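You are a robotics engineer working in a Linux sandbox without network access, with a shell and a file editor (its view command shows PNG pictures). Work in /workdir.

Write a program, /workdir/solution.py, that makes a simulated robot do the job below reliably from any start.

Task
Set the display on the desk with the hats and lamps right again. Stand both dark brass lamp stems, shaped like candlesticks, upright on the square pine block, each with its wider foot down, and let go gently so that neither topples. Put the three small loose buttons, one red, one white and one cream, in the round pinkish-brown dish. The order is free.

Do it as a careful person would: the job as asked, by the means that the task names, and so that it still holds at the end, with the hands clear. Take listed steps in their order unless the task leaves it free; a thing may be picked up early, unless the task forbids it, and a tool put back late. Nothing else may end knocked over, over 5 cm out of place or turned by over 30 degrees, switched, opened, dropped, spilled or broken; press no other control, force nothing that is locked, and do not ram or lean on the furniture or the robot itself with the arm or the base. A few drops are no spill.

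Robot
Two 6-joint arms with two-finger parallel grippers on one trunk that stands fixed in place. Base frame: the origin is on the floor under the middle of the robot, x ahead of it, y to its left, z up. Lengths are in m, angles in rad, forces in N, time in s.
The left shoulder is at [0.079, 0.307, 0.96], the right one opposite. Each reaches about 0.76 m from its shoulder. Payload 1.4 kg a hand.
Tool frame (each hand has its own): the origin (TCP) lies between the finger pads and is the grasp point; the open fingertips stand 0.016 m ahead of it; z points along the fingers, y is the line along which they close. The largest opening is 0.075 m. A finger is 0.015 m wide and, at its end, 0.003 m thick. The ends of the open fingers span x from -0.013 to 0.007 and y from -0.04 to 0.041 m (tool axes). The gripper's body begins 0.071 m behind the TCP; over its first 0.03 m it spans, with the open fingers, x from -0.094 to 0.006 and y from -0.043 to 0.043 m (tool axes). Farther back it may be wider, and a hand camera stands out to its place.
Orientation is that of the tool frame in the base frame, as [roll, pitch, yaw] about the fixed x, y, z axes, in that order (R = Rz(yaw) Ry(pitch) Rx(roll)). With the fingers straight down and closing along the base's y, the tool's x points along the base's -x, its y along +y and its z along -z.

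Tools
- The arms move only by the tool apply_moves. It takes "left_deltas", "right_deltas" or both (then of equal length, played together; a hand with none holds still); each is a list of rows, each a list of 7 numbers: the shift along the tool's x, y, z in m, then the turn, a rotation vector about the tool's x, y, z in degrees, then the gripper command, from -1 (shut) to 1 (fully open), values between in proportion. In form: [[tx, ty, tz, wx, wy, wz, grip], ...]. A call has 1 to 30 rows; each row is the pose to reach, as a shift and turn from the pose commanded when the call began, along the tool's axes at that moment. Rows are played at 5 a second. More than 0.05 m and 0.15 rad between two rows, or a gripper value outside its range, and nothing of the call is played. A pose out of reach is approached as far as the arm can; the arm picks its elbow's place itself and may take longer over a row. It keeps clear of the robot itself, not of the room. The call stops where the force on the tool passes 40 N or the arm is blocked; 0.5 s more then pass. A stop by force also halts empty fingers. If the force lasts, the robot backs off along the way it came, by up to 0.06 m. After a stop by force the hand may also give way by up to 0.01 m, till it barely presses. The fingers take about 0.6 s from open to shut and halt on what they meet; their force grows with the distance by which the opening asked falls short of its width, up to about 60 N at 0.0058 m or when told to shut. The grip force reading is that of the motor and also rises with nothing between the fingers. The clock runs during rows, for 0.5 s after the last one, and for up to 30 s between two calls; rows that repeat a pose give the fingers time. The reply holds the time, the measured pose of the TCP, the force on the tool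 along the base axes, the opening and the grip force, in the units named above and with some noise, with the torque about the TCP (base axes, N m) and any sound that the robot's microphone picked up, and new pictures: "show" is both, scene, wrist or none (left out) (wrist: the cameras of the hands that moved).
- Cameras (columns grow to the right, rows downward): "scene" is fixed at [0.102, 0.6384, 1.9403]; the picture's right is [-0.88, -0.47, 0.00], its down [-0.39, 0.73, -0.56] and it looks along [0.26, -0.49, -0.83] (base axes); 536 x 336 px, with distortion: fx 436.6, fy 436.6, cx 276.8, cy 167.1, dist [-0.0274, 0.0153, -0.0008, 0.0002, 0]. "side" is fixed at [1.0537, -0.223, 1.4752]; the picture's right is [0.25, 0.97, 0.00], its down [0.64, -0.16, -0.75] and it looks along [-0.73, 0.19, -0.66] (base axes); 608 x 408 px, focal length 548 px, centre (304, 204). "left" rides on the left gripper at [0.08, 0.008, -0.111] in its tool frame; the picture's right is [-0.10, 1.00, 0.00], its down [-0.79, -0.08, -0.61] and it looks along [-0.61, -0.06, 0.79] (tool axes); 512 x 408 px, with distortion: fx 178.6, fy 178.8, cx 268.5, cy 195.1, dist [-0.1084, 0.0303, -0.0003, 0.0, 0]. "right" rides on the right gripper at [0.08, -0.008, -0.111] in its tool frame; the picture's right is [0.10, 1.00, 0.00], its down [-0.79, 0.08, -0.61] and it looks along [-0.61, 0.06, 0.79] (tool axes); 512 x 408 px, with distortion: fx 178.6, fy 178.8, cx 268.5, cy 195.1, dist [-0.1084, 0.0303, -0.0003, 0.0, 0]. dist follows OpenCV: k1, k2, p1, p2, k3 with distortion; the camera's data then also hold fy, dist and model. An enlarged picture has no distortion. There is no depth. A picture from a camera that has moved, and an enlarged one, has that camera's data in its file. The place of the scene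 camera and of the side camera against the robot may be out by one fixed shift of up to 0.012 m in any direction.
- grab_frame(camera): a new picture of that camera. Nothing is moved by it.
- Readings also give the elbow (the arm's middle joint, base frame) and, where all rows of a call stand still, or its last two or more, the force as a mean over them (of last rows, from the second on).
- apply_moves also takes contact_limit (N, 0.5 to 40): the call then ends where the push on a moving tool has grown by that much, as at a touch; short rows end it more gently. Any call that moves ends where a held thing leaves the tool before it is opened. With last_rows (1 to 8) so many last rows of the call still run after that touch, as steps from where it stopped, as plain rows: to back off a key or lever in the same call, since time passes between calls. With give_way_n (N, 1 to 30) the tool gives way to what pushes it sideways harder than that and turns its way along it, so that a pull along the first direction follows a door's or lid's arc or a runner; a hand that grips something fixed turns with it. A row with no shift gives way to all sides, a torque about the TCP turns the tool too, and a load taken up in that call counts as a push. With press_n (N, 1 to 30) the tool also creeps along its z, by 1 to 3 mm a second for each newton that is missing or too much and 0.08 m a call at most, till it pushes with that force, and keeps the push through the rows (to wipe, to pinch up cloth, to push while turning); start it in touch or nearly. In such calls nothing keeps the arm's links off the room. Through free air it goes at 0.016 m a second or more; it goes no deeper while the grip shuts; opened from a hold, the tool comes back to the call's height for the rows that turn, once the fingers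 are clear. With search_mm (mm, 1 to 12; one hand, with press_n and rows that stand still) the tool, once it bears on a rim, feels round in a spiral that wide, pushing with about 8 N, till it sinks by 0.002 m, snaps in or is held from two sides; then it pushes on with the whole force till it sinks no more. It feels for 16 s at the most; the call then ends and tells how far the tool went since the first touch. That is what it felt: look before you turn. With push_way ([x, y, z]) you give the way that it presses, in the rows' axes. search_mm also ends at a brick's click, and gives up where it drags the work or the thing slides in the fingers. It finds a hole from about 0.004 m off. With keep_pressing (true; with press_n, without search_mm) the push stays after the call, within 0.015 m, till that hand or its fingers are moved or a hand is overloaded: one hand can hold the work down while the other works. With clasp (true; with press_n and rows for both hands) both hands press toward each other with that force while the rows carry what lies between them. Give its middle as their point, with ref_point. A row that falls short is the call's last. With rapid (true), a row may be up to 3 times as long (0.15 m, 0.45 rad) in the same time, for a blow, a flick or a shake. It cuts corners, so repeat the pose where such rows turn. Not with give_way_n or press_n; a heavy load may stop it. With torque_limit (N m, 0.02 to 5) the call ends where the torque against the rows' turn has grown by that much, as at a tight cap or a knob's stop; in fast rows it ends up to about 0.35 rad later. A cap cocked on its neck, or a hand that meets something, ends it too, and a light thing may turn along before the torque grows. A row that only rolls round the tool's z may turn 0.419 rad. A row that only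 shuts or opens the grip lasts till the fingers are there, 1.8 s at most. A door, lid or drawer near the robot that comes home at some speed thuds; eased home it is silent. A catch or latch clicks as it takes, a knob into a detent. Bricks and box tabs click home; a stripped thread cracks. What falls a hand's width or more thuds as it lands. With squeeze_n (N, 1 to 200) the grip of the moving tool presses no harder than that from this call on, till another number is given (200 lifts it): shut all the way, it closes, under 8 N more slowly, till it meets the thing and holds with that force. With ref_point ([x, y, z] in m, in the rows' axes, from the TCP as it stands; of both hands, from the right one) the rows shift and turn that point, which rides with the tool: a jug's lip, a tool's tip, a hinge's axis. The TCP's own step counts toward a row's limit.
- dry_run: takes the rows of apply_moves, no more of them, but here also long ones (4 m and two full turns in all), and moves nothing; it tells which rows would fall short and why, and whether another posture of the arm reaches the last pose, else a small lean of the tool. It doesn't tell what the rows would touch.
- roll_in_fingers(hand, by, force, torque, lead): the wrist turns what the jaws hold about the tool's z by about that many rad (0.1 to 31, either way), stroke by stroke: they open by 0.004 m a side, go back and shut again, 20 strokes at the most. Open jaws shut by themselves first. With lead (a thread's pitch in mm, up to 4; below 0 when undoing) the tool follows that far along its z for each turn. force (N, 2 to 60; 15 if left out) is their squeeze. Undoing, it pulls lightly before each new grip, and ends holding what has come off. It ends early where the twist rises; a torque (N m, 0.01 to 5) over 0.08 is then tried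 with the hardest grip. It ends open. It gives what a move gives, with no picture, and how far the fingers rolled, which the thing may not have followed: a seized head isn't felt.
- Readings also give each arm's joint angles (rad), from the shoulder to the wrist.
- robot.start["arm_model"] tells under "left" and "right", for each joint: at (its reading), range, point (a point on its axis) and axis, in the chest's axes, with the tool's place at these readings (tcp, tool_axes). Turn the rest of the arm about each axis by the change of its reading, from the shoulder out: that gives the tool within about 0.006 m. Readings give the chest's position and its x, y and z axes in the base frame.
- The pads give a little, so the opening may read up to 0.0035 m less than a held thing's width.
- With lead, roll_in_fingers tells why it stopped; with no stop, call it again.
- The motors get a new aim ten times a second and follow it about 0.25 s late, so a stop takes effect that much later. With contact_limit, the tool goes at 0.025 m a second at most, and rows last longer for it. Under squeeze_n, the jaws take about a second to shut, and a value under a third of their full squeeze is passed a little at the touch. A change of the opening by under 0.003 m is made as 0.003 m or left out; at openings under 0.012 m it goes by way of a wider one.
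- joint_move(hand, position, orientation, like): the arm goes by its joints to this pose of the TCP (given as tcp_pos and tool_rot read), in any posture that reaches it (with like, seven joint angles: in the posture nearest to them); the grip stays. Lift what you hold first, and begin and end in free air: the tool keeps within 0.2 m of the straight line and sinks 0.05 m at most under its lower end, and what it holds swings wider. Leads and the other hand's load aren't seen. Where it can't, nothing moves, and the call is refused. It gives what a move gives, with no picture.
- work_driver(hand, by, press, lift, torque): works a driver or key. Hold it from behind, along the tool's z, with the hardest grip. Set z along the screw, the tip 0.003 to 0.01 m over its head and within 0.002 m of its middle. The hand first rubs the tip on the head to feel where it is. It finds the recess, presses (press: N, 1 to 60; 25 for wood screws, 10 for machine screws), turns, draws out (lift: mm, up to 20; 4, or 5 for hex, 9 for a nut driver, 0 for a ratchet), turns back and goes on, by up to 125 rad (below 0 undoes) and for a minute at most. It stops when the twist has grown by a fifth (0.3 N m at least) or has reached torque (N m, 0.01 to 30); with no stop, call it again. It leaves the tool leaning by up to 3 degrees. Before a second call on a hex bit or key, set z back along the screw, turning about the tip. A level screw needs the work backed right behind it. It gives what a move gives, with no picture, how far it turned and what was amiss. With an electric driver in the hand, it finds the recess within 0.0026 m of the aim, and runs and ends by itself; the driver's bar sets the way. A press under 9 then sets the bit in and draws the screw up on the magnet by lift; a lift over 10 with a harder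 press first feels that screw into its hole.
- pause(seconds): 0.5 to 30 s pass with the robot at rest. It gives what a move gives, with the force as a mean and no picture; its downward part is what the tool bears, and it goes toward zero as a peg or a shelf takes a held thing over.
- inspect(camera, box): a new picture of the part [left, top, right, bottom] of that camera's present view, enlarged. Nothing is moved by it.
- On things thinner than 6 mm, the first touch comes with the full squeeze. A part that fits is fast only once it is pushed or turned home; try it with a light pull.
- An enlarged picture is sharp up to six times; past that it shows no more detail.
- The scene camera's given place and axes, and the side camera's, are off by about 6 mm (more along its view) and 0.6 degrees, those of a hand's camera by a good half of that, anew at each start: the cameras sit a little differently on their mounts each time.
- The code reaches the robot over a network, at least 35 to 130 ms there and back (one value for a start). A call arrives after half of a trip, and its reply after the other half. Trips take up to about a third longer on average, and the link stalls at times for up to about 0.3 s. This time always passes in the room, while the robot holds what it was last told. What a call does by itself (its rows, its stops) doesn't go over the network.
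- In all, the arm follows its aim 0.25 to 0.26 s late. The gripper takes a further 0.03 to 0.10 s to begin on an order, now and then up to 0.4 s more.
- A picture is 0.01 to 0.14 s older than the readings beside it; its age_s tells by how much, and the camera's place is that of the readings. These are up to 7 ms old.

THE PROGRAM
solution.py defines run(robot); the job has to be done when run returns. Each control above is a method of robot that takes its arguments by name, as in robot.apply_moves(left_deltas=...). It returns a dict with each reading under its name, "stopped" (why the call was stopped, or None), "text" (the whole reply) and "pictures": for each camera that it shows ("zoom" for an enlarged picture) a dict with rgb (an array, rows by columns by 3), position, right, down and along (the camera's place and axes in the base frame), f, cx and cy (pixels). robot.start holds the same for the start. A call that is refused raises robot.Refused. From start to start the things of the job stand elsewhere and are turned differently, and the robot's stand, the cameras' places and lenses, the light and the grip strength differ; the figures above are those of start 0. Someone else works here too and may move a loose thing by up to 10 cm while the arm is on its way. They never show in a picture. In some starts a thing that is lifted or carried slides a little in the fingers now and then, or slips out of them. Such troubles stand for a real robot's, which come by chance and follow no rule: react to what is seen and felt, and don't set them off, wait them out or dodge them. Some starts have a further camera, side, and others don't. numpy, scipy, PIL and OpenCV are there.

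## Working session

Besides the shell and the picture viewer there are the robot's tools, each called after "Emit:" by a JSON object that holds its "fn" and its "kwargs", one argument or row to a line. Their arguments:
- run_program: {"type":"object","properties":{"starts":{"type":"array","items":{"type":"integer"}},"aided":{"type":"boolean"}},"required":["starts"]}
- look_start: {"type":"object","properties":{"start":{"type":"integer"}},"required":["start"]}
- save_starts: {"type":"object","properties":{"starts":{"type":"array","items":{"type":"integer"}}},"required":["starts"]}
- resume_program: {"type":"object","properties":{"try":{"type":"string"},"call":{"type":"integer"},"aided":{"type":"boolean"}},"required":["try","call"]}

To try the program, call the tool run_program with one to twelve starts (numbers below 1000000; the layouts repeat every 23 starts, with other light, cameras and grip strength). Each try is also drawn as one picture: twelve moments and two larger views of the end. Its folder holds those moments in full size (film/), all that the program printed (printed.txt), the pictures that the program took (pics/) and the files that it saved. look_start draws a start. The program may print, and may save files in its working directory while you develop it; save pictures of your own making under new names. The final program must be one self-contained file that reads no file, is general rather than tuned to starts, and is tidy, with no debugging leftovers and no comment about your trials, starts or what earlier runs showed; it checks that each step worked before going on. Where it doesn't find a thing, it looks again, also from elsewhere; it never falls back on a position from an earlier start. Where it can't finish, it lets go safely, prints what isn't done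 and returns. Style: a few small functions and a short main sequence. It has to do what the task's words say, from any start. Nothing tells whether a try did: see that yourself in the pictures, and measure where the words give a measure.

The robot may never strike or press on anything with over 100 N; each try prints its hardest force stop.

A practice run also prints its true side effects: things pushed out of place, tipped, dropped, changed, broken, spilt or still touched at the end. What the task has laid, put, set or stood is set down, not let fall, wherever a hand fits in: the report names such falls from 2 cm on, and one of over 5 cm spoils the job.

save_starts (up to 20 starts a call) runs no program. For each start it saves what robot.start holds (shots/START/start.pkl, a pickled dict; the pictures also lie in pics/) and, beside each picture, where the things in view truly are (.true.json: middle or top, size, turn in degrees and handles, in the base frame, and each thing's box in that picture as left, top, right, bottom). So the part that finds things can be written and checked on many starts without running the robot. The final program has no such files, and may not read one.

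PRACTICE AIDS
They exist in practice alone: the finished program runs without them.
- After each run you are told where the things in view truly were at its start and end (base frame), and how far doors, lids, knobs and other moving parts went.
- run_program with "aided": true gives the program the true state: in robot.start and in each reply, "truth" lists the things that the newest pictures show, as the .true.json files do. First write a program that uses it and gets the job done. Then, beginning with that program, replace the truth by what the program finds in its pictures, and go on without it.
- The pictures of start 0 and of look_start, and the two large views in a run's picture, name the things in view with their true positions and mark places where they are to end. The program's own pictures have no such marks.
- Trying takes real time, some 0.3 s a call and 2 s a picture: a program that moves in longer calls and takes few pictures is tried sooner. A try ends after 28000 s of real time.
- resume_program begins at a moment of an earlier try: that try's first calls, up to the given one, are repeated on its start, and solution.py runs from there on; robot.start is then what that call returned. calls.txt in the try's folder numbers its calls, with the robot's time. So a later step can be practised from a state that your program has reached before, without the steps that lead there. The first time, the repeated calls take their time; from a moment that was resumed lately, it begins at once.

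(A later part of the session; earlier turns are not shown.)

Emit:
{"fn": "run_program", "kwargs": {
  "starts": [28,45,42,40,39,37,41,33,34,38],
  "aided": true
}}

```text
start 28: the program ran to its end; ended at 411 s after 206 calls; force stops 0; side effects: none; picture: runs/014_start28/film.png
truly, at the start (base frame, m): tarnished brass stem middle [0.603, 0.09, 0.832], turned 133.0 degrees; pine lamp plinth middle [0.456, -0.003, 0.777], turned -135.0 degrees; tarnished brass stem middle [0.426, -0.254, 0.832], turned 37.0 degrees; red button middle [0.505, -0.269, 0.762], turned 24.0 degrees; pin dish middle [0.49, -0.132, 0.772], turned -135.0 degrees; white button middle [0.559, -0.193, 0.762], turned -168.0 degrees; cream button middle [0.46, -0.29, 0.762], turned -135.0 degrees; needle book middle [0.368, -0.127, 0.767], turned -125.0 degrees; candle bulb middle [0.653, -0.073, 1.107], turned -135.0 degrees; tapered stone lamp middle [0.653, -0.073, 0.912], turned -135.0 degrees; black felt cloche middle [0.679, -0.297, 0.835], turned -135.0 degrees; sketch pad middle [0.347, -0.643, 0.959], turned -127.0 degrees
truly, at the end (base frame, m): tarnished brass stem middle [0.491, -0.002, 0.867], turned 119.0 degrees; pine lamp plinth middle [0.456, -0.003, 0.777], turned -135.0 degrees; tarnished brass stem middle [0.424, 0.002, 0.867], turned 90.0 degrees; red button middle [0.482, -0.123, 0.766], turned 89.0 degrees; pin dish middle [0.489, -0.132, 0.772], turned -134.0 degrees; white button middle [0.505, -0.131, 0.766], turned -159.0 degrees; cream button middle [0.493, -0.113, 0.77], turned -90.0 degrees; needle book middle [0.368, -0.127, 0.767], turned -125.0 degrees; candle bulb middle [0.653, -0.073, 1.107], turned -135.0 degrees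; tapered stone lamp middle [0.653, -0.073, 0.912], turned -135.0 degrees; black felt cloche middle [0.679, -0.297, 0.835], turned -135.0 degrees; sketch pad middle [0.347, -0.643, 0.959], turned -127.0 degrees
truly, parts that move: desk drawer three slides from 0 (shut) to 287 (open) mm: 0 at the start, 0 to 0 on the way, 0 at the end
Looking again: there is no room to take the button

start 45: the program ran to its end; ended at 638 s after 295 calls; force stops 0; side effects: none; picture: runs/014_start45/film.png
truly, at the start (base frame, m): tarnished brass stem middle [0.563, 0.19, 0.832], turned 122.0 degrees; pine lamp plinth middle [0.456, 0.067, 0.777], turned -135.0 degrees; tarnished brass stem middle [0.443, -0.163, 0.832], turned 147.0 degrees; red button middle [0.52, -0.143, 0.762], turned -112.0 degrees; pin dish middle [0.49, -0.061, 0.772], turned -135.0 degrees; white button middle [0.465, -0.229, 0.762], turned -55.0 degrees; cream button middle [0.542, -0.27, 0.762], turned -153.0 degrees; needle book middle [0.368, -0.056, 0.767], turned -125.0 degrees; sketch pad middle [0.347, -0.573, 0.959], turned -127.0 degrees; black felt cloche middle [0.679, -0.226, 0.835], turned -135.0 degrees; candle bulb middle [0.653, -0.003, 1.107], turned -135.0 degrees; tapered stone lamp middle [0.653, -0.003, 0.912], turned -135.0 degrees
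truly, at the end (base frame, m): tarnished brass stem middle [0.494, 0.067, 0.867], turned 159.0 degrees; pine lamp plinth middle [0.456, 0.067, 0.777], turned -135.0 degrees; tarnished brass stem middle [0.42, 0.07, 0.867], turned 166.0 degrees; red button middle [0.506, -0.064, 0.766], turned -1.0 degrees; pin dish middle [0.49, -0.061, 0.772], turned -135.0 degrees; white button middle [0.487, -0.045, 0.766], turned -2.0 degrees; cream button middle [0.486, -0.068, 0.769], turned 171.0 degrees; needle book middle [0.368, -0.056, 0.767], turned -125.0 degrees; sketch pad middle [0.347, -0.573, 0.959], turned -127.0 degrees; black felt cloche middle [0.679, -0.226, 0.835], turned -135.0 degrees; candle bulb middle [0.653, -0.003, 1.107], turned -135.0 degrees; tapered stone lamp middle [0.653, -0.003, 0.912], turned -135.0 degrees
truly, parts that move: desk drawer three slides from 0 (shut) to 287 (open) mm: 0 at the start, 0 to 0 on the way, 0 at the end
Looking again: there is no room to take the button
Looking again: the block is not seen where it was

start 42: the program ran to its end; ended at 1550 s after 616 calls; force stops 0; side effects: none; picture: runs/014_start42/film.png
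truly, at the start (base frame, m): tarnished brass stem middle [0.679, 0.211, 0.832], turned -154.0 degrees; pine lamp plinth middle [0.527, 0.067, 0.777], turned -135.0 degrees; tarnished brass stem middle [0.489, -0.132, 0.832], turned -131.0 degrees; red button middle [0.642, -0.095, 0.762], turned 65.0 degrees; pin dish middle [0.561, -0.062, 0.772], turned -135.0 degrees; white button middle [0.545, -0.163, 0.762], turned -34.0 degrees; cream button middle [0.568, -0.262, 0.762], turned 33.0 degrees; needle book middle [0.438, -0.057, 0.767], turned -125.0 degrees; sketch pad middle [0.417, -0.573, 0.959], turned -127.0 degrees
truly, at the end (base frame, m): tarnished brass stem middle [0.693, 0.208, 0.832], turned -151.0 degrees; pine lamp plinth middle [0.527, 0.067, 0.777], turned -135.0 degrees; tarnished brass stem middle [0.563, 0.068, 0.867], turned -117.0 degrees; red button middle [0.552, -0.073, 0.769], turned 80.0 degrees; pin dish middle [0.561, -0.062, 0.772], turned -135.0 degrees; white button middle [0.556, -0.054, 0.766], turned -4.0 degrees; cream button middle [0.576, -0.062, 0.766], turned -105.0 degrees; needle book middle [0.438, -0.057, 0.767], turned -125.0 degrees; candle bulb middle [0.724, -0.003, 1.107], turned -135.0 degrees; tapered stone lamp middle [0.724, -0.003, 0.912], turned -135.0 degrees
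truly, parts that move: desk drawer three slides from 0 (shut) to 287 (open) mm: 0 at the start, 0 to 0 on the way, 0 at the end; desk drawer two slides from 0 (shut) to 287 (open) mm: 0 at the start, 0 to 0 on the way, 0 at the end
Looking again: the stem is not seen where it was
Looking again: the stem is not seen where it was
Looking again: the block is not seen where it was
Looking again: the button is not seen where it was
Looking again: the stem is not seen where it was
Looking again: the block is not seen where it was
Looking again: the stem is not seen where it was
Looking again: the stem is not seen where it was
Looking again: the stem is not seen where it was
Looking again: the stem is not seen where it was
Looking again: the stem is not seen where it was
Looking again: the stem is not seen where it was
Looking again: the stem is not seen where it was
Looking again: the stem is not seen where it was
Not done: only 1 of 2 stems are in place at the block

start 40: the program ran to its end; ended at 414 s after 207 calls; force stops 0; side effects: white button was let fall 5 cm into its place; picture: runs/014_start40/film.png
truly, at the start (base frame, m): tarnished brass stem middle [0.519, 0.106, 0.832], turned -175.0 degrees; pine lamp plinth middle [0.456, -0.004, 0.777], turned -135.0 degrees; tarnished brass stem middle [0.417, -0.236, 0.832], turned -65.0 degrees; red button middle [0.489, -0.24, 0.762], turned -65.0 degrees; pin dish middle [0.49, -0.132, 0.772], turned -135.0 degrees; white button middle [0.596, -0.193, 0.762], turned 7.0 degrees; cream button middle [0.54, -0.343, 0.762], turned 10.0 degrees; needle book middle [0.368, -0.127, 0.767], turned -125.0 degrees; black felt cloche middle [0.679, -0.297, 0.835], turned -135.0 degrees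; candle bulb middle [0.653, -0.074, 1.107], turned -135.0 degrees; tapered stone lamp middle [0.653, -0.074, 0.912], turned -135.0 degrees; sketch pad middle [0.346, -0.643, 0.959], turned -127.0 degrees
truly, at the end (base frame, m): tarnished brass stem middle [0.494, -0.004, 0.867], turned 172.0 degrees; pine lamp plinth middle [0.456, -0.004, 0.777], turned -135.0 degrees; tarnished brass stem middle [0.418, -0.001, 0.867], turned -50.0 degrees; red button middle [0.505, -0.135, 0.766], turned -49.0 degrees; pin dish middle [0.49, -0.132, 0.772], turned -135.0 degrees; white button middle [0.48, -0.148, 0.766], turned 49.0 degrees; cream button middle [0.487, -0.144, 0.771], turned -55.0 degrees; needle book middle [0.368, -0.127, 0.767], turned -125.0 degrees; black felt cloche middle [0.679, -0.297, 0.835], turned -135.0 degrees; candle bulb middle [0.653, -0.074, 1.107], turned -135.0 degrees; tapered stone lamp middle [0.653, -0.074, 0.912], turned -135.0 degrees; sketch pad middle [0.346, -0.643, 0.959], turned -127.0 degrees
truly, parts that move: desk drawer three slides from 0 (shut) to 287 (open) mm: 0 at the start, 0 to 0 on the way, 0 at the end
Looking again: stopped in row 12 (right hand): the held thing left the tool; the commanded pose is now the measured one

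start 39: the program ran to its end; ended at 440 s after 215 calls; force stops 0; side effects: none; picture: runs/014_start39/film.png
truly, at the start (base frame, m): tarnished brass stem middle [0.629, 0.098, 0.832], turned -146.0 degrees; pine lamp plinth middle [0.456, -0.004, 0.777], turned -135.0 degrees; tarnished brass stem middle [0.429, -0.204, 0.832], turned -35.0 degrees; red button middle [0.513, -0.281, 0.762], turned 63.0 degrees; pin dish middle [0.49, -0.132, 0.772], turned -135.0 degrees; white button middle [0.514, -0.347, 0.762], turned 169.0 degrees; cream button middle [0.46, -0.265, 0.762], turned -35.0 degrees; needle book middle [0.368, -0.127, 0.767], turned -125.0 degrees; sketch pad middle [0.346, -0.643, 0.959], turned -127.0 degrees; black felt cloche middle [0.679, -0.297, 0.835], turned -135.0 degrees; candle bulb middle [0.653, -0.074, 1.107], turned -135.0 degrees; tapered stone lamp middle [0.653, -0.074, 0.912], turned -135.0 degrees; yellow cloth roll middle [0.704, -0.513, 1.125], turned -135.0 degrees
truly, at the end (base frame, m): tarnished brass stem middle [0.498, -0.008, 0.867], turned -161.0 degrees; pine lamp plinth middle [0.456, -0.004, 0.777], turned -135.0 degrees; tarnished brass stem middle [0.412, -0.006, 0.867], turned -25.0 degrees; red button middle [0.502, -0.134, 0.766], turned 84.0 degrees; pin dish middle [0.49, -0.132, 0.772], turned -135.0 degrees; white button middle [0.485, -0.138, 0.769], turned 137.0 degrees; cream button middle [0.487, -0.117, 0.766], turned -31.0 degrees; sketch pad middle [0.346, -0.643, 0.959], turned -127.0 degrees; needle book middle [0.368, -0.127, 0.767], turned -125.0 degrees; black felt cloche middle [0.679, -0.297, 0.835], turned -135.0 degrees; candle bulb middle [0.653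, -0.074, 1.107], turned -135.0 degrees; tapered stone lamp middle [0.653, -0.074, 0.912], turned -135.0 degrees; yellow cloth roll middle [0.704, -0.513, 1.125], turned -135.0 degrees
truly, parts that move: desk drawer three slides from 0 (shut) to 287 (open) mm: 0 at the start, 0 to 0 on the way, 0 at the end
Looking again: there is no room to take the button

start 37: the program ran to its end; ended at 1224 s after 487 calls; force stops 0; side effects: button3 on the floor; picture: runs/014_start37/film.png
truly, at the start (base frame, m): tarnished brass stem middle [0.654, 0.172, 0.832], turned 6.0 degrees; pine lamp plinth middle [0.527, 0.138, 0.777], turned -135.0 degrees; tarnished brass stem middle [0.513, -0.124, 0.832], turned 59.0 degrees; red button middle [0.61, -0.109, 0.762], turned -114.0 degrees; pin dish middle [0.561, 0.009, 0.772], turned -135.0 degrees; white button middle [0.557, -0.151, 0.762], turned 40.0 degrees; cream button middle [0.6, -0.229, 0.762], turned -100.0 degrees; needle book middle [0.438, 0.014, 0.767], turned -125.0 degrees; sketch pad middle [0.417, -0.502, 0.959], turned -127.0 degrees
truly, at the end (base frame, m): tarnished brass stem middle [0.565, 0.136, 0.867], turned 33.0 degrees; pine lamp plinth middle [0.527, 0.138, 0.777], turned -135.0 degrees; tarnished brass stem middle [0.491, 0.134, 0.867], turned 112.0 degrees; red button middle [0.555, 0.006, 0.766], turned -93.0 degrees; pin dish middle [0.56, 0.009, 0.772], turned -135.0 degrees; white button middle [0.549, 0.025, 0.769], turned -40.0 degrees; cream button middle [0.663, -0.528, 0.002], turned -24.0 degrees; needle book middle [0.438, 0.014, 0.767], turned -125.0 degrees; sketch pad middle [0.417, -0.502, 0.959], turned -127.0 degrees
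truly, parts that move: desk drawer three slides from 0 (shut) to 287 (open) mm: 0 at the start, 0 to 0 on the way, 0 at the end
Looking again: the button is not in the fingers
Looking again: the button is not in the fingers
Looking again: the button is not in the fingers
Looking again: there is no room to take the button
Looking again: there is no room to take the button
Looking again: there is no room to take the button
Looking again: the button is not in the fingers
Looking again: there is no room to take the button

start 41: the program ran to its end; ended at 580 s after 270 calls; force stops 0; side effects: none; picture: runs/014_start41/film.png
truly, at the start (base frame, m): tarnished brass stem middle [0.609, 0.096, 0.832], turned -164.0 degrees; pine lamp plinth middle [0.456, -0.003, 0.777], turned -135.0 degrees; tarnished brass stem middle [0.46, -0.243, 0.832], turned -107.0 degrees; red button middle [0.516, -0.216, 0.762], turned -145.0 degrees; pin dish middle [0.49, -0.132, 0.772], turned -135.0 degrees; white button middle [0.503, -0.285, 0.762], turned -137.0 degrees; cream button middle [0.511, -0.353, 0.762], turned 18.0 degrees; needle book middle [0.368, -0.127, 0.767], turned -125.0 degrees; sketch pad middle [0.347, -0.643, 0.959], turned -127.0 degrees; black felt cloche middle [0.679, -0.297, 0.835], turned -135.0 degrees
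truly, at the end (base frame, m): tarnished brass stem middle [0.494, -0.003, 0.867], turned -178.0 degrees; pine lamp plinth middle [0.456, -0.003, 0.777], turned -135.0 degrees; tarnished brass stem middle [0.412, -0.003, 0.867], turned -76.0 degrees; red button middle [0.501, -0.133, 0.766], turned -169.0 degrees; pin dish middle [0.489, -0.132, 0.772], turned -134.0 degrees; white button middle [0.482, -0.121, 0.766], turned -56.0 degrees; cream button middle [0.48, -0.146, 0.766], turned -111.0 degrees; needle book middle [0.368, -0.127, 0.767], turned -125.0 degrees; sketch pad middle [0.347, -0.643, 0.959], turned -127.0 degrees; black felt cloche middle [0.679, -0.297, 0.835], turned -135.0 degrees
truly, parts that move: desk drawer three slides from 0 (shut) to 287 (open) mm: 0 at the start, 0 to 0 on the way, 0 at the end
Looking again: the stem has shifted in the fingers
Looking again: the button is not seen where it was

start 33: the program ran to its end; ended at 374 s after 199 calls; force stops 0; side effects: none; picture: runs/014_start33/film.png
truly, at the start (base frame, m): tarnished brass stem middle [0.624, 0.197, 0.832], turned -69.0 degrees; pine lamp plinth middle [0.456, 0.067, 0.777], turned -135.0 degrees; tarnished brass stem middle [0.506, -0.18, 0.832], turned 53.0 degrees; red button middle [0.483, -0.255, 0.762], turned -46.0 degrees; pin dish middle [0.49, -0.062, 0.772], turned -135.0 degrees; white button middle [0.579, -0.125, 0.762], turned 117.0 degrees; cream button middle [0.54, -0.304, 0.762], turned -77.0 degrees; needle book middle [0.368, -0.057, 0.767], turned -125.0 degrees; black felt cloche middle [0.679, -0.226, 0.835], turned -135.0 degrees; candle bulb middle [0.653, -0.003, 1.107], turned -135.0 degrees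; tapered stone lamp middle [0.653, -0.003, 0.912], turned -135.0 degrees; sketch pad middle [0.346, -0.573, 0.959], turned -127.0 degrees
truly, at the end (base frame, m): tarnished brass stem middle [0.49, 0.067, 0.867], turned -86.0 degrees; pine lamp plinth middle [0.456, 0.067, 0.777], turned -135.0 degrees; tarnished brass stem middle [0.425, 0.073, 0.867], turned 97.0 degrees; red button middle [0.483, -0.048, 0.766], turned -138.0 degrees; pin dish middle [0.49, -0.062, 0.772], turned -135.0 degrees; white button middle [0.5, -0.063, 0.766], turned 101.0 degrees; cream button middle [0.48, -0.072, 0.766], turned -44.0 degrees; needle book middle [0.368, -0.057, 0.767], turned -125.0 degrees; black felt cloche middle [0.679, -0.226, 0.835], turned -135.0 degrees; candle bulb middle [0.653, -0.003, 1.107], turned -135.0 degrees; tapered stone lamp middle [0.653, -0.003, 0.912], turned -135.0 degrees; sketch pad middle [0.346, -0.573, 0.959], turned -127.0 degrees
truly, parts that move: desk drawer three slides from 0 (shut) to 287 (open) mm: 0 at the start, 0 to 0 on the way, 0 at the end; desk drawer two slides from 0 (shut) to 287 (open) mm: 0 at the start, 0 to 0 on the way, 0 at the end

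start 34: the program ran to its end; ended at 383 s after 210 calls; force stops 0; side effects: none; picture: runs/014_start34/film.png
truly, at the start (base frame, m): tarnished brass stem middle [0.67, -0.013, 0.832], turned -47.0 degrees; pine lamp plinth middle [0.456, -0.074, 0.777], turned -135.0 degrees; tarnished brass stem middle [0.426, -0.325, 0.832], turned 145.0 degrees; red button middle [0.564, -0.276, 0.762], turned 49.0 degrees; pin dish middle [0.49, -0.203, 0.772], turned -135.0 degrees; white button middle [0.523, -0.425, 0.762], turned 103.0 degrees; cream button middle [0.541, -0.317, 0.762], turned -63.0 degrees; needle book middle [0.368, -0.198, 0.767], turned -125.0 degrees; candle bulb middle [0.653, -0.144, 1.107], turned -135.0 degrees; tapered stone lamp middle [0.653, -0.144, 0.912], turned -135.0 degrees; black felt cloche middle [0.679, -0.368, 0.835], turned -135.0 degrees
truly, at the end (base frame, m): tarnished brass stem middle [0.497, -0.077, 0.867], turned -31.0 degrees; pine lamp plinth middle [0.456, -0.074, 0.777], turned -135.0 degrees; tarnished brass stem middle [0.423, -0.072, 0.867], turned -168.0 degrees; red button middle [0.51, -0.202, 0.766], turned 32.0 degrees; pin dish middle [0.49, -0.203, 0.772], turned -135.0 degrees; white button middle [0.487, -0.216, 0.766], turned -50.0 degrees; cream button middle [0.486, -0.193, 0.766], turned -10.0 degrees; needle book middle [0.368, -0.198, 0.767], turned -125.0 degrees; candle bulb middle [0.653, -0.144, 1.107], turned -135.0 degrees; tapered stone lamp middle [0.653, -0.144, 0.912], turned -135.0 degrees; black felt cloche middle [0.679, -0.368, 0.835], turned -135.0 degrees
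truly, parts that move: desk drawer three slides from 0 (shut) to 287 (open) mm: 0 at the start, 0 to 0 on the way, 0 at the end

start 38: the program ran to its end; ended at 449 s after 224 calls; force stops 0; side effects: none; picture: runs/014_start38/film.png
truly, at the start (base frame, m): tarnished brass stem middle [0.554, 0.006, 0.832], turned -171.0 degrees; pine lamp plinth middle [0.456, -0.074, 0.777], turned -135.0 degrees; tarnished brass stem middle [0.55, -0.283, 0.832], turned -34.0 degrees; red button middle [0.514, -0.425, 0.762], turned -171.0 degrees; pin dish middle [0.49, -0.203, 0.772], turned -135.0 degrees; white button middle [0.529, -0.337, 0.762], turned -61.0 degrees; cream button middle [0.468, -0.304, 0.762], turned -164.0 degrees; needle book middle [0.368, -0.198, 0.767], turned -125.0 degrees; sketch pad middle [0.346, -0.714, 0.959], turned -127.0 degrees; black felt cloche middle [0.679, -0.368, 0.835], turned -135.0 degrees; candle bulb middle [0.653, -0.144, 1.107], turned -135.0 degrees; tapered stone lamp middle [0.653, -0.144, 0.912], turned -135.0 degrees
truly, at the end (base frame, m): tarnished brass stem middle [0.496, -0.075, 0.867], turned -175.0 degrees; pine lamp plinth middle [0.456, -0.074, 0.777], turned -135.0 degrees; tarnished brass stem middle [0.427, -0.073, 0.867], turned -6.0 degrees; red button middle [0.486, -0.215, 0.769], turned 100.0 degrees; pin dish middle [0.49, -0.203, 0.772], turned -135.0 degrees; white button middle [0.503, -0.203, 0.766], turned 14.0 degrees; cream button middle [0.483, -0.195, 0.766], turned -71.0 degrees; needle book middle [0.368, -0.198, 0.767], turned -125.0 degrees; sketch pad middle [0.346, -0.714, 0.959], turned -127.0 degrees; black felt cloche middle [0.679,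 -0.368, 0.835], turned -135.0 degrees; candle bulb middle [0.653, -0.144, 1.107], turned -135.0 degrees; tapered stone lamp middle [0.653, -0.144, 0.912], turned -135.0 degrees
truly, parts that move: desk drawer three slides from 0 (shut) to 287 (open) mm: 0 at the start, 0 to 0 on the way, 0 at the end
Looking again: the button is not seen where it was
```

```bash
cd /workdir && ls && wc -l src/*.py && cat build.sh
```

```text
an1.py
an2.py
ba.pkl
ba.py
build.sh
cache
ctx.sh
dev.py
devlib.py
dishtrack.py
ed.py
lay.py
log.txt
manh.py
mkresume.py
mont.py
o1.txt
o2.txt
off.py
ov.py
pics
pics.py
probe.py
research.pkl
resume.py
rp.py
runs
shots
solution.py
src
src_v1
src_v2
start0
t1.py
t10.py
t11.py
t12.py
t13.py
t14.py
t15.py
t16.py
t17.py
t18.py
t19.py
t2.py
t20.py
t21.py
t22.py
t23.py
t24.py
t25.py
t26.py
t27.py
t28.py
t29.py
t3.py
t30.py
t31.py
t32.py
t33.py
t34.py
t35.py
t36.py
t37.py
t38.py
t39.py
t4.py
t40.py
t41.py
t42.py
t43.py
t44.py
t45.py
t46.py
t47.py
t48.py
t49.py
t5.py
t6.py
t7.py
t8.py
t9.py
truepose.py
  288 src/a_arm.py
   39 src/b_cal.py
  187 src/c_see.py
   37 src/d_map.py
  181 src/e_plan.py
  236 src/f_job.py
  968 total
cat src/*.py > solution.py; [ "$1" = final ] || cat dev.py $1 >> solution.py; python -c "import solution"
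```

```bash
cd /workdir && cat src/a_arm.py src/b_cal.py
```

```text
"""Stand both lamp stems on the pine block and put the three buttons in the dish."""
import contextlib
import functools
import itertools
from dataclasses import dataclass

import cv2
import numpy as np
from scipy import ndimage
from scipy.optimize import least_squares
from scipy.signal import fftconvolve
from scipy.spatial import ConvexHull, KDTree
from scipy.spatial.transform import Rotation

DESK = 0.76
UP = np.array([0.0, 0.0, 1.0])
OPEN = 0.075
ELBOW = 3
STRETCHED = 0.35  # the least elbow angle that is used
# Likely sizes of an arm's errors: joint offsets, joint sags, base shift and turn, camera shift and turn.
ERROR_SIZES = np.repeat([0.05, 0.02, 0.007, 0.01, 0.003, 0.005], [7, 7, 3, 3, 3, 3])


# ---------------------------------------------------------------- geometry

def pose(position=(0, 0, 0), turn=(0, 0, 0)):
    """A 4x4 pose from a position and a rotation matrix or vector."""
    out = np.eye(4)
    out[:3, :3] = turn if np.ndim(turn) == 2 else cv2.Rodrigues(np.array(turn, float))[0]
    out[:3, 3] = position
    return out


def placed(frames, points):
    """Points as carried by a pose, or by each of many poses."""
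    return np.insert(points, 3, 1, axis=-1) @ frames[..., :3, :].swapaxes(-1, -2)


def unit(vectors):
    return vectors / (np.linalg.norm(vectors, axis=-1, keepdims=True) + 1e-12)


def gap(start, end):
    """The shift and the rotation vector from one pose to another, in base axes."""
    turn = Rotation.from_matrix(end[..., :3, :3] @ start[..., :3, :3].swapaxes(-1, -2))
    return end[..., :3, 3] - start[..., :3, 3], turn.as_rotvec()


def distance(start, end):
    return np.linalg.norm(end[..., :3, 3] - start[..., :3, 3], axis=-1)


def spins(step):
    """Turns about the vertical, all the way round in steps of so many degrees."""
    return np.array([pose(turn=angle * UP) for angle in np.radians(np.arange(0, 360, step))])


def hand_pose(position, heading, tilt, roll=0):
    """Fingers down, then swung forward by tilt toward heading (degrees)."""
    turn = Rotation.from_euler("ZYZ", [heading, 180 - tilt, roll], degrees=True)
    return pose(position, turn.as_matrix())


def offset(tool, up=0, back=0):
    """A hand's pose, raised and drawn back along its fingers."""
    return pose(up * UP) @ tool @ pose([0, 0, -back])


def hand_parts(opening):
    """Corners of the hand's convex parts in the tool frame: fingers, body, barrel, stalk, camera."""
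    def box(*spans):
        return np.array(list(itertools.product(*spans)))
    finger = np.vstack([box((-0.01, 0.007), (0, 0.004), [0.016]),
                        box((-0.09, 0.007), (0, 0.026), (-0.058, -0.075))]) + [0, opening / 2, 0]
    return [finger, finger * [1, -1, 1], box((-0.094, 0.007), (-0.045, 0.045), (-0.071, -0.095)),
            box((-0.076, -0.014), (-0.03, 0.03), (-0.09, -0.17)),
            box((-0.014, 0.08), (-0.012, 0.012), (-0.118, -0.132)),
            placed(pose([0.08, 0, -0.111], [0, -0.66, 0]), box((-0.012, 0.012), (-0.019, 0.019), (-0.024, 0)))]


def skin(pieces, step=0.004):
    """Points spread over the corners, edges and faces of convex pieces."""
    weights = sorted(((a, b, 24 - a - b) for a in range(25) for b in range(25 - a)), key=np.count_nonzero)
    faces = np.vstack([piece[ConvexHull(piece).simplices] for piece in pieces])
    points = np.einsum("wc,fcx->wfx", weights, faces).reshape(-1, 3) / 24
    return points[np.unique(np.round(points / step), axis=0, return_index=True)[1]]


@functools.cache
def hand_skin(opening):
    return skin(hand_parts(opening), 0.012)


# ---------------------------------------------------------------- arms and cameras

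class Setback(Exception):
    """A step did not go as planned."""


class Arm:
    """One arm. Its joint angles are as read; its poses are true ones, by the calibration."""

    def __init__(self, robot, side):
        self.robot, self.side, self.reply = robot, side, robot.start
        model = robot.start["arm_model"][side]
        chest = pose(robot.start["chest position"], np.transpose(robot.start["chest axes"]))
        self.axes = unit(np.array(model["axis"]) @ chest[:3, :3].T)
        self.pivots = placed(chest, model["point"])
        self.twists = np.zeros((7, 4, 4))
        self.twists[:, :3, :3] = np.cross(np.eye(3), self.axes[:, None])
        self.twists[:, :3, 3] = np.cross(self.pivots, self.axes)
        self.rest = np.array(model["at"])
        self.home = chest @ pose(model["tcp"], Rotation.from_matrix(model["tool_axes"]).inv().as_matrix())
        self.limits = np.transpose(model["range"]) + np.outer([0.06, -0.06], self.axes.any(axis=1))
        self.limits[0, ELBOW] = STRETCHED
        self.set_errors(np.zeros(len(ERROR_SIZES)))
        self.opening = OPEN
        self.load = None  # the thing in the fingers; its frame is then relative to the tool
        self.origin = None  # where the load was taken from

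    def set_errors(self, errors):
        self.errors = errors
        self.offsets, self.sags = errors[:7], errors[7:14]
        self.base, self.mount = (pose(*part) for part in errors[14:].reshape(2, 2, 3))

    @property
    def joints(self):
        return np.array(self.reply[f"{self.side}_joint angles"])

    @property
    def width(self):
        return self.reply[f"{self.side}_grip_width"]

    @property
    def tool(self):
        return self.posture(self.joints)[0]

    def chain(self, joints, base=np.eye(4)):
        """The tool's pose and each joint's axis and pivot, for a faultless arm."""
        angles = (joints - self.rest)[..., None, None]
        steps = np.eye(4) + np.sin(angles) * self.twists + (1 - np.cos(angles)) * (self.twists @ self.twists)
        links = np.stack([*itertools.accumulate(steps.swapaxes(0, -3), np.matmul, initial=base)][1:], axis=-3)
        axes, pivots = ((links[..., :3, :3] * own[:, None]).sum(axis=-1) for own in (self.axes, self.pivots))
        return links[..., -1, :, :] @ self.home, axes, pivots + links[..., :3, 3]

    def posture(self, joints):
        """The same for this arm, with its offsets and its sag under the hand's weight."""
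        tool, axes, pivots = self.chain(joints)
        levers = np.cross(axes, placed(tool, [[-0.044, 0, -0.12]]) - pivots)[..., 2]
        return self.chain(joints + self.offsets - self.sags * levers, self.base)

    def links(self, joints):
        """Points along the middle of the upper arm, the forearm, the wrist and the wrist's motor."""
        _, axes, pivots = self.posture(joints)
        pivots[..., 5, :] -= 0.027 * axes[..., 5, :]
        return np.linspace(pivots[..., [1, 3, 4, 4], :], pivots[..., [3, 4, 6, 5], :], 9)

    def outward(self, frames):
        return unit((frames[..., :3, 3] - self.pivots[0]) * [1, 1, 0])

    def carried(self):
        """The load as it is in the room."""
        return Thing(self.load.kind, self.tool @ self.load.frame)

    def body(self, opening=None):
        """Points on the hand and its load, in the tool frame."""
        hand = hand_skin(round(opening or self.width, 3))
        return np.vstack([hand, self.load.points]) if self.load else hand

    def solve(self, targets, joints):
        """Joint angles for the poses, starting from the given ones, and which poses they reach."""
        for _ in range(25):
            tool, axes, pivots = self.posture(joints)
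            miss = np.hstack(gap(tool, targets))
            rates = np.concatenate([np.cross(axes, tool[..., None, :3, 3] - pivots), axes], axis=-1)
            step = rates @ np.linalg.solve(rates.swapaxes(-1, -2) @ rates + 1e-3 * np.eye(6), miss[..., None])
            joints = np.clip(joints + step[..., 0].clip(-0.4, 0.4), *self.limits)
        return joints, np.abs(miss).max(axis=-1) < 5e-4

    def aim(self, target):
        """Joint angles for one pose."""
        joints, reached = self.solve(np.array([target, target]), np.array([self.joints, self.rest]))
        if not reached.any():
            raise Setback(f"the place is out of the {self.side} hand's reach")
        return joints[reached.argmax()]

    def play(self, rows, openings=(), **options):
        openings = np.append(openings, [self.opening] * (len(rows) - len(openings)))
        options[f"{self.side}_deltas"] = np.column_stack([rows, (2 * openings / OPEN - 1).clip(-1, 1)]).tolist()
        try:
            self.reply = self.robot.apply_moves(**options)
        except self.robot.Refused as refusal:
            raise Setback(refusal) from refusal
        if self.reply["stopped"]:
            raise Setback(self.reply["stopped"])

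    def follow(self, path, **options):
        """Move through a list of joint angles, five a second."""
        for part in np.array_split(path, 1 + len(path) // 29):
            aims = np.linalg.inv(self.chain(self.joints)[0]) @ self.chain(np.vstack([part, part[-1]]))[0]
            shifts, turns = gap(np.eye(4), aims)
            self.play(np.hstack([shifts, np.degrees(turns)]), **options)
            if distance(self.tool, self.posture(part[-1])[0]) > 0.065:
                raise Setback(f"the {self.side} hand falls short")

    def path(self, stops, pace=0.02):
        """Joint angles from here through the stops, so close that the hand moves by pace at most."""
        path = [self.joints]
        for stop in stops:
            tools = self.chain(np.linspace(path[-1], stop, 7))[0]
            shift, turn = np.linalg.norm(gap(tools[:-1], tools[1:]), axis=2).max(axis=1)
            bend = abs(np.log(stop[ELBOW] / path[-1][ELBOW]))  # counts most where the arm is stretched
            path += list(np.linspace(path[-1], stop, 2 + int(max(6 * shift, 1.5 * turn, 0.5 * bend) / pace))[1:])
        return np.array(path[1:])

    def reach(self, target, tolerance=0.002):
        """Ease up to a pose nearby, making up for what the soft joints fall short by."""
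        goal, misses = self.aim(target), [np.inf, np.inf]
        while tolerance < (miss := distance(self.tool, self.posture(goal)[0])) < 0.8 * misses[-2]:
            misses.append(miss)
            share = 0.7 if miss > 0.012 else 1
            self.follow(self.path([self.joints + share * (goal - self.joints)], pace=0.012))
        if miss > tolerance + 0.006:
            raise Setback(f"the {self.side} hand is held up")

    def grip(self, opening, rows=1, **options):
        """Open or shut the fingers, over so many rows."""
        steps, self.opening = np.linspace(self.width, opening, rows + 1)[1:], opening
        self.play(np.zeros((rows + 2, 6)), steps, **options)

    def look(self, points=None):
        """A picture from the hand: the whole view, or enlarged to these points in the room."""
        if points is None:
            return View(self, self.robot.grab_frame(camera=self.side)["pictures"][self.side])
        whole = View(self, self.robot.start["pictures"][self.side])
        spots = whole.pixels(placed(self.correction(self.joints) @ self.home @ np.linalg.inv(self.tool), points))
        size = np.array(whole.rgb.shape[1::-1])
        half = size * np.clip(0.8 * (np.ptp(spots, axis=0) / size).max(), 0.1, 0.35)
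        middle = np.clip((spots.min(axis=0) + spots.max(axis=0)) / 2, half, size - half)
        box = [int(edge) for edge in (*(middle - half), *(middle + half))]
        return View(self, self.robot.inspect(camera=self.side, box=box)["pictures"]["zoom"])

    def correction(self, joints):
        """What turns a pose read at these joint angles into the true one."""
        return self.posture(joints)[0] @ np.linalg.inv(self.chain(joints)[0])


class View:
    """A hand camera's picture, with the lens and the posture it was taken in."""

    def __init__(self, arm, picture):
        self.arm, self.joints, self.rgb = arm, arm.joints, picture["rgb"]
        self.given = pose(picture["position"], np.transpose([picture[k] for k in ("right", "down", "along")]))
        self.lens = np.array([[picture["f"], 0, picture["cx"] - 0.5],
                              [0, picture.get("fy", picture["f"]), picture["cy"] - 0.5], [0, 0, 1]])
        self.distortion = np.array(picture.get("dist", np.zeros(5)), float)
        self.locate()
        self.free = np.ones(self.rgb.shape[:2], np.uint8)
        for part in hand_parts(arm.width)[:4]:
            self.hide(placed(arm.tool, part))

    def locate(self):
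        self.camera = self.arm.correction(self.joints) @ self.given @ self.arm.mount

    def hide(self, points):
        """Leave out the part of the picture that a thing with these points covers."""
        hull = cv2.convexHull(self.pixels(points).astype(np.int32))
        cv2.fillConvexPoly(self.free, hull, 0)
        cv2.polylines(self.free, [hull], True, 0, thickness=int(self.lens[0, 0] / 25))

    def pixels(self, points):
        local = placed(np.linalg.inv(self.camera), points)
        flat = local[..., :2] / np.maximum(local[..., 2:], np.linalg.norm(local[..., :2], axis=-1, keepdims=True) / 3)
        square = (flat ** 2).sum(axis=-1, keepdims=True)
        k1, k2, p1, p2, _ = self.distortion
        flat = flat * (1 + k1 * square + k2 * square ** 2 + 2 * flat @ [[p2], [p1]]) + square * [p2, p1]
        return flat * np.diag(self.lens)[:2] + self.lens[:2, 2]

    def rays(self, pixels):
        flat = cv2.undistortPointsIter(np.reshape(pixels, (-1, 1, 2)).astype(float), self.lens,
                                       self.distortion, None, None, (cv2.TERM_CRITERIA_COUNT, 40, 0))
        return unit(np.insert(flat[:, 0], 2, 1, axis=1))

    def colours(self, points):
        """The colours seen at a 2-D array of points, and where these are in plain view."""
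        spots = self.pixels(points).astype(np.float32)
        return (cv2.remap(self.rgb.astype(np.float32), spots, None, cv2.INTER_LINEAR, None, cv2.BORDER_REPLICATE),
                cv2.remap(self.free, spots, None, cv2.INTER_NEAREST) > 0)


def landmarks(view):
    grey = np.sqrt(cv2.cvtColor(view.rgb, cv2.COLOR_RGB2GRAY) * 255.0).astype(np.uint8)
    finder = cv2.SIFT_create(contrastThreshold=0.02, enable_precise_upscale=True)
    spots, looks = finder.detectAndCompute(grey, view.free)
    return view.rays([spot.pt for spot in spots]), np.sqrt(looks / looks.sum(axis=1, keepdims=True))


def calibrate(arms, views):
    """Fit the joints' and camera mounts' errors so that rays to the same landmark meet."""
    marks, pairs = [landmarks(view) for view in views], []
    for i, j in itertools.combinations(range(len(views)), 2):
        found = [(i, j, marks[i][0][best.queryIdx], marks[j][0][best.trainIdx])
                 for best, second in cv2.BFMatcher().knnMatch(marks[i][1], marks[j][1], k=2)
                 if best.distance < 0.7 * second.distance]
        if len(found) >= 10 and np.linalg.norm(gap(views[i].camera, views[j].camera)[0]) > 0.03:
            pairs += found
    first, second, first_ray, second_ray = (np.array(column) for column in zip(*pairs))
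    spread = np.tile(ERROR_SIZES, len(arms))

    def misses(errors, tolerance):
        for arm, own in zip(arms, np.split(errors * spread, len(arms))):
            arm.set_errors(own)
        for view in views:
            view.locate()
        cameras = np.array([view.camera for view in views])
        one = np.einsum("nij,nj->ni", cameras[first, :3, :3], first_ray)
        other = np.einsum("nij,nj->ni", cameras[second, :3, :3], second_ray)
        base = unit(cameras[second, :3, 3] - cameras[first, :3, 3])
        normals = np.cross(base, [one, other])
        miss = (normals[0] * other).sum(axis=1) / np.sqrt((normals ** 2).sum(axis=(0, 2))) / tolerance
        return np.concatenate([np.sign(miss) * np.sqrt(np.log1p(miss ** 2)), errors])

    errors = np.zeros(len(spread))
    for tolerance in (0.03, 0.008, 0.003):
        fit = least_squares(misses, errors, args=(tolerance,), max_nfev=12, ftol=1e-5)
        errors = fit.x
    return np.mean(np.abs(misses(errors, 0.003)) < 1), len(first)
```

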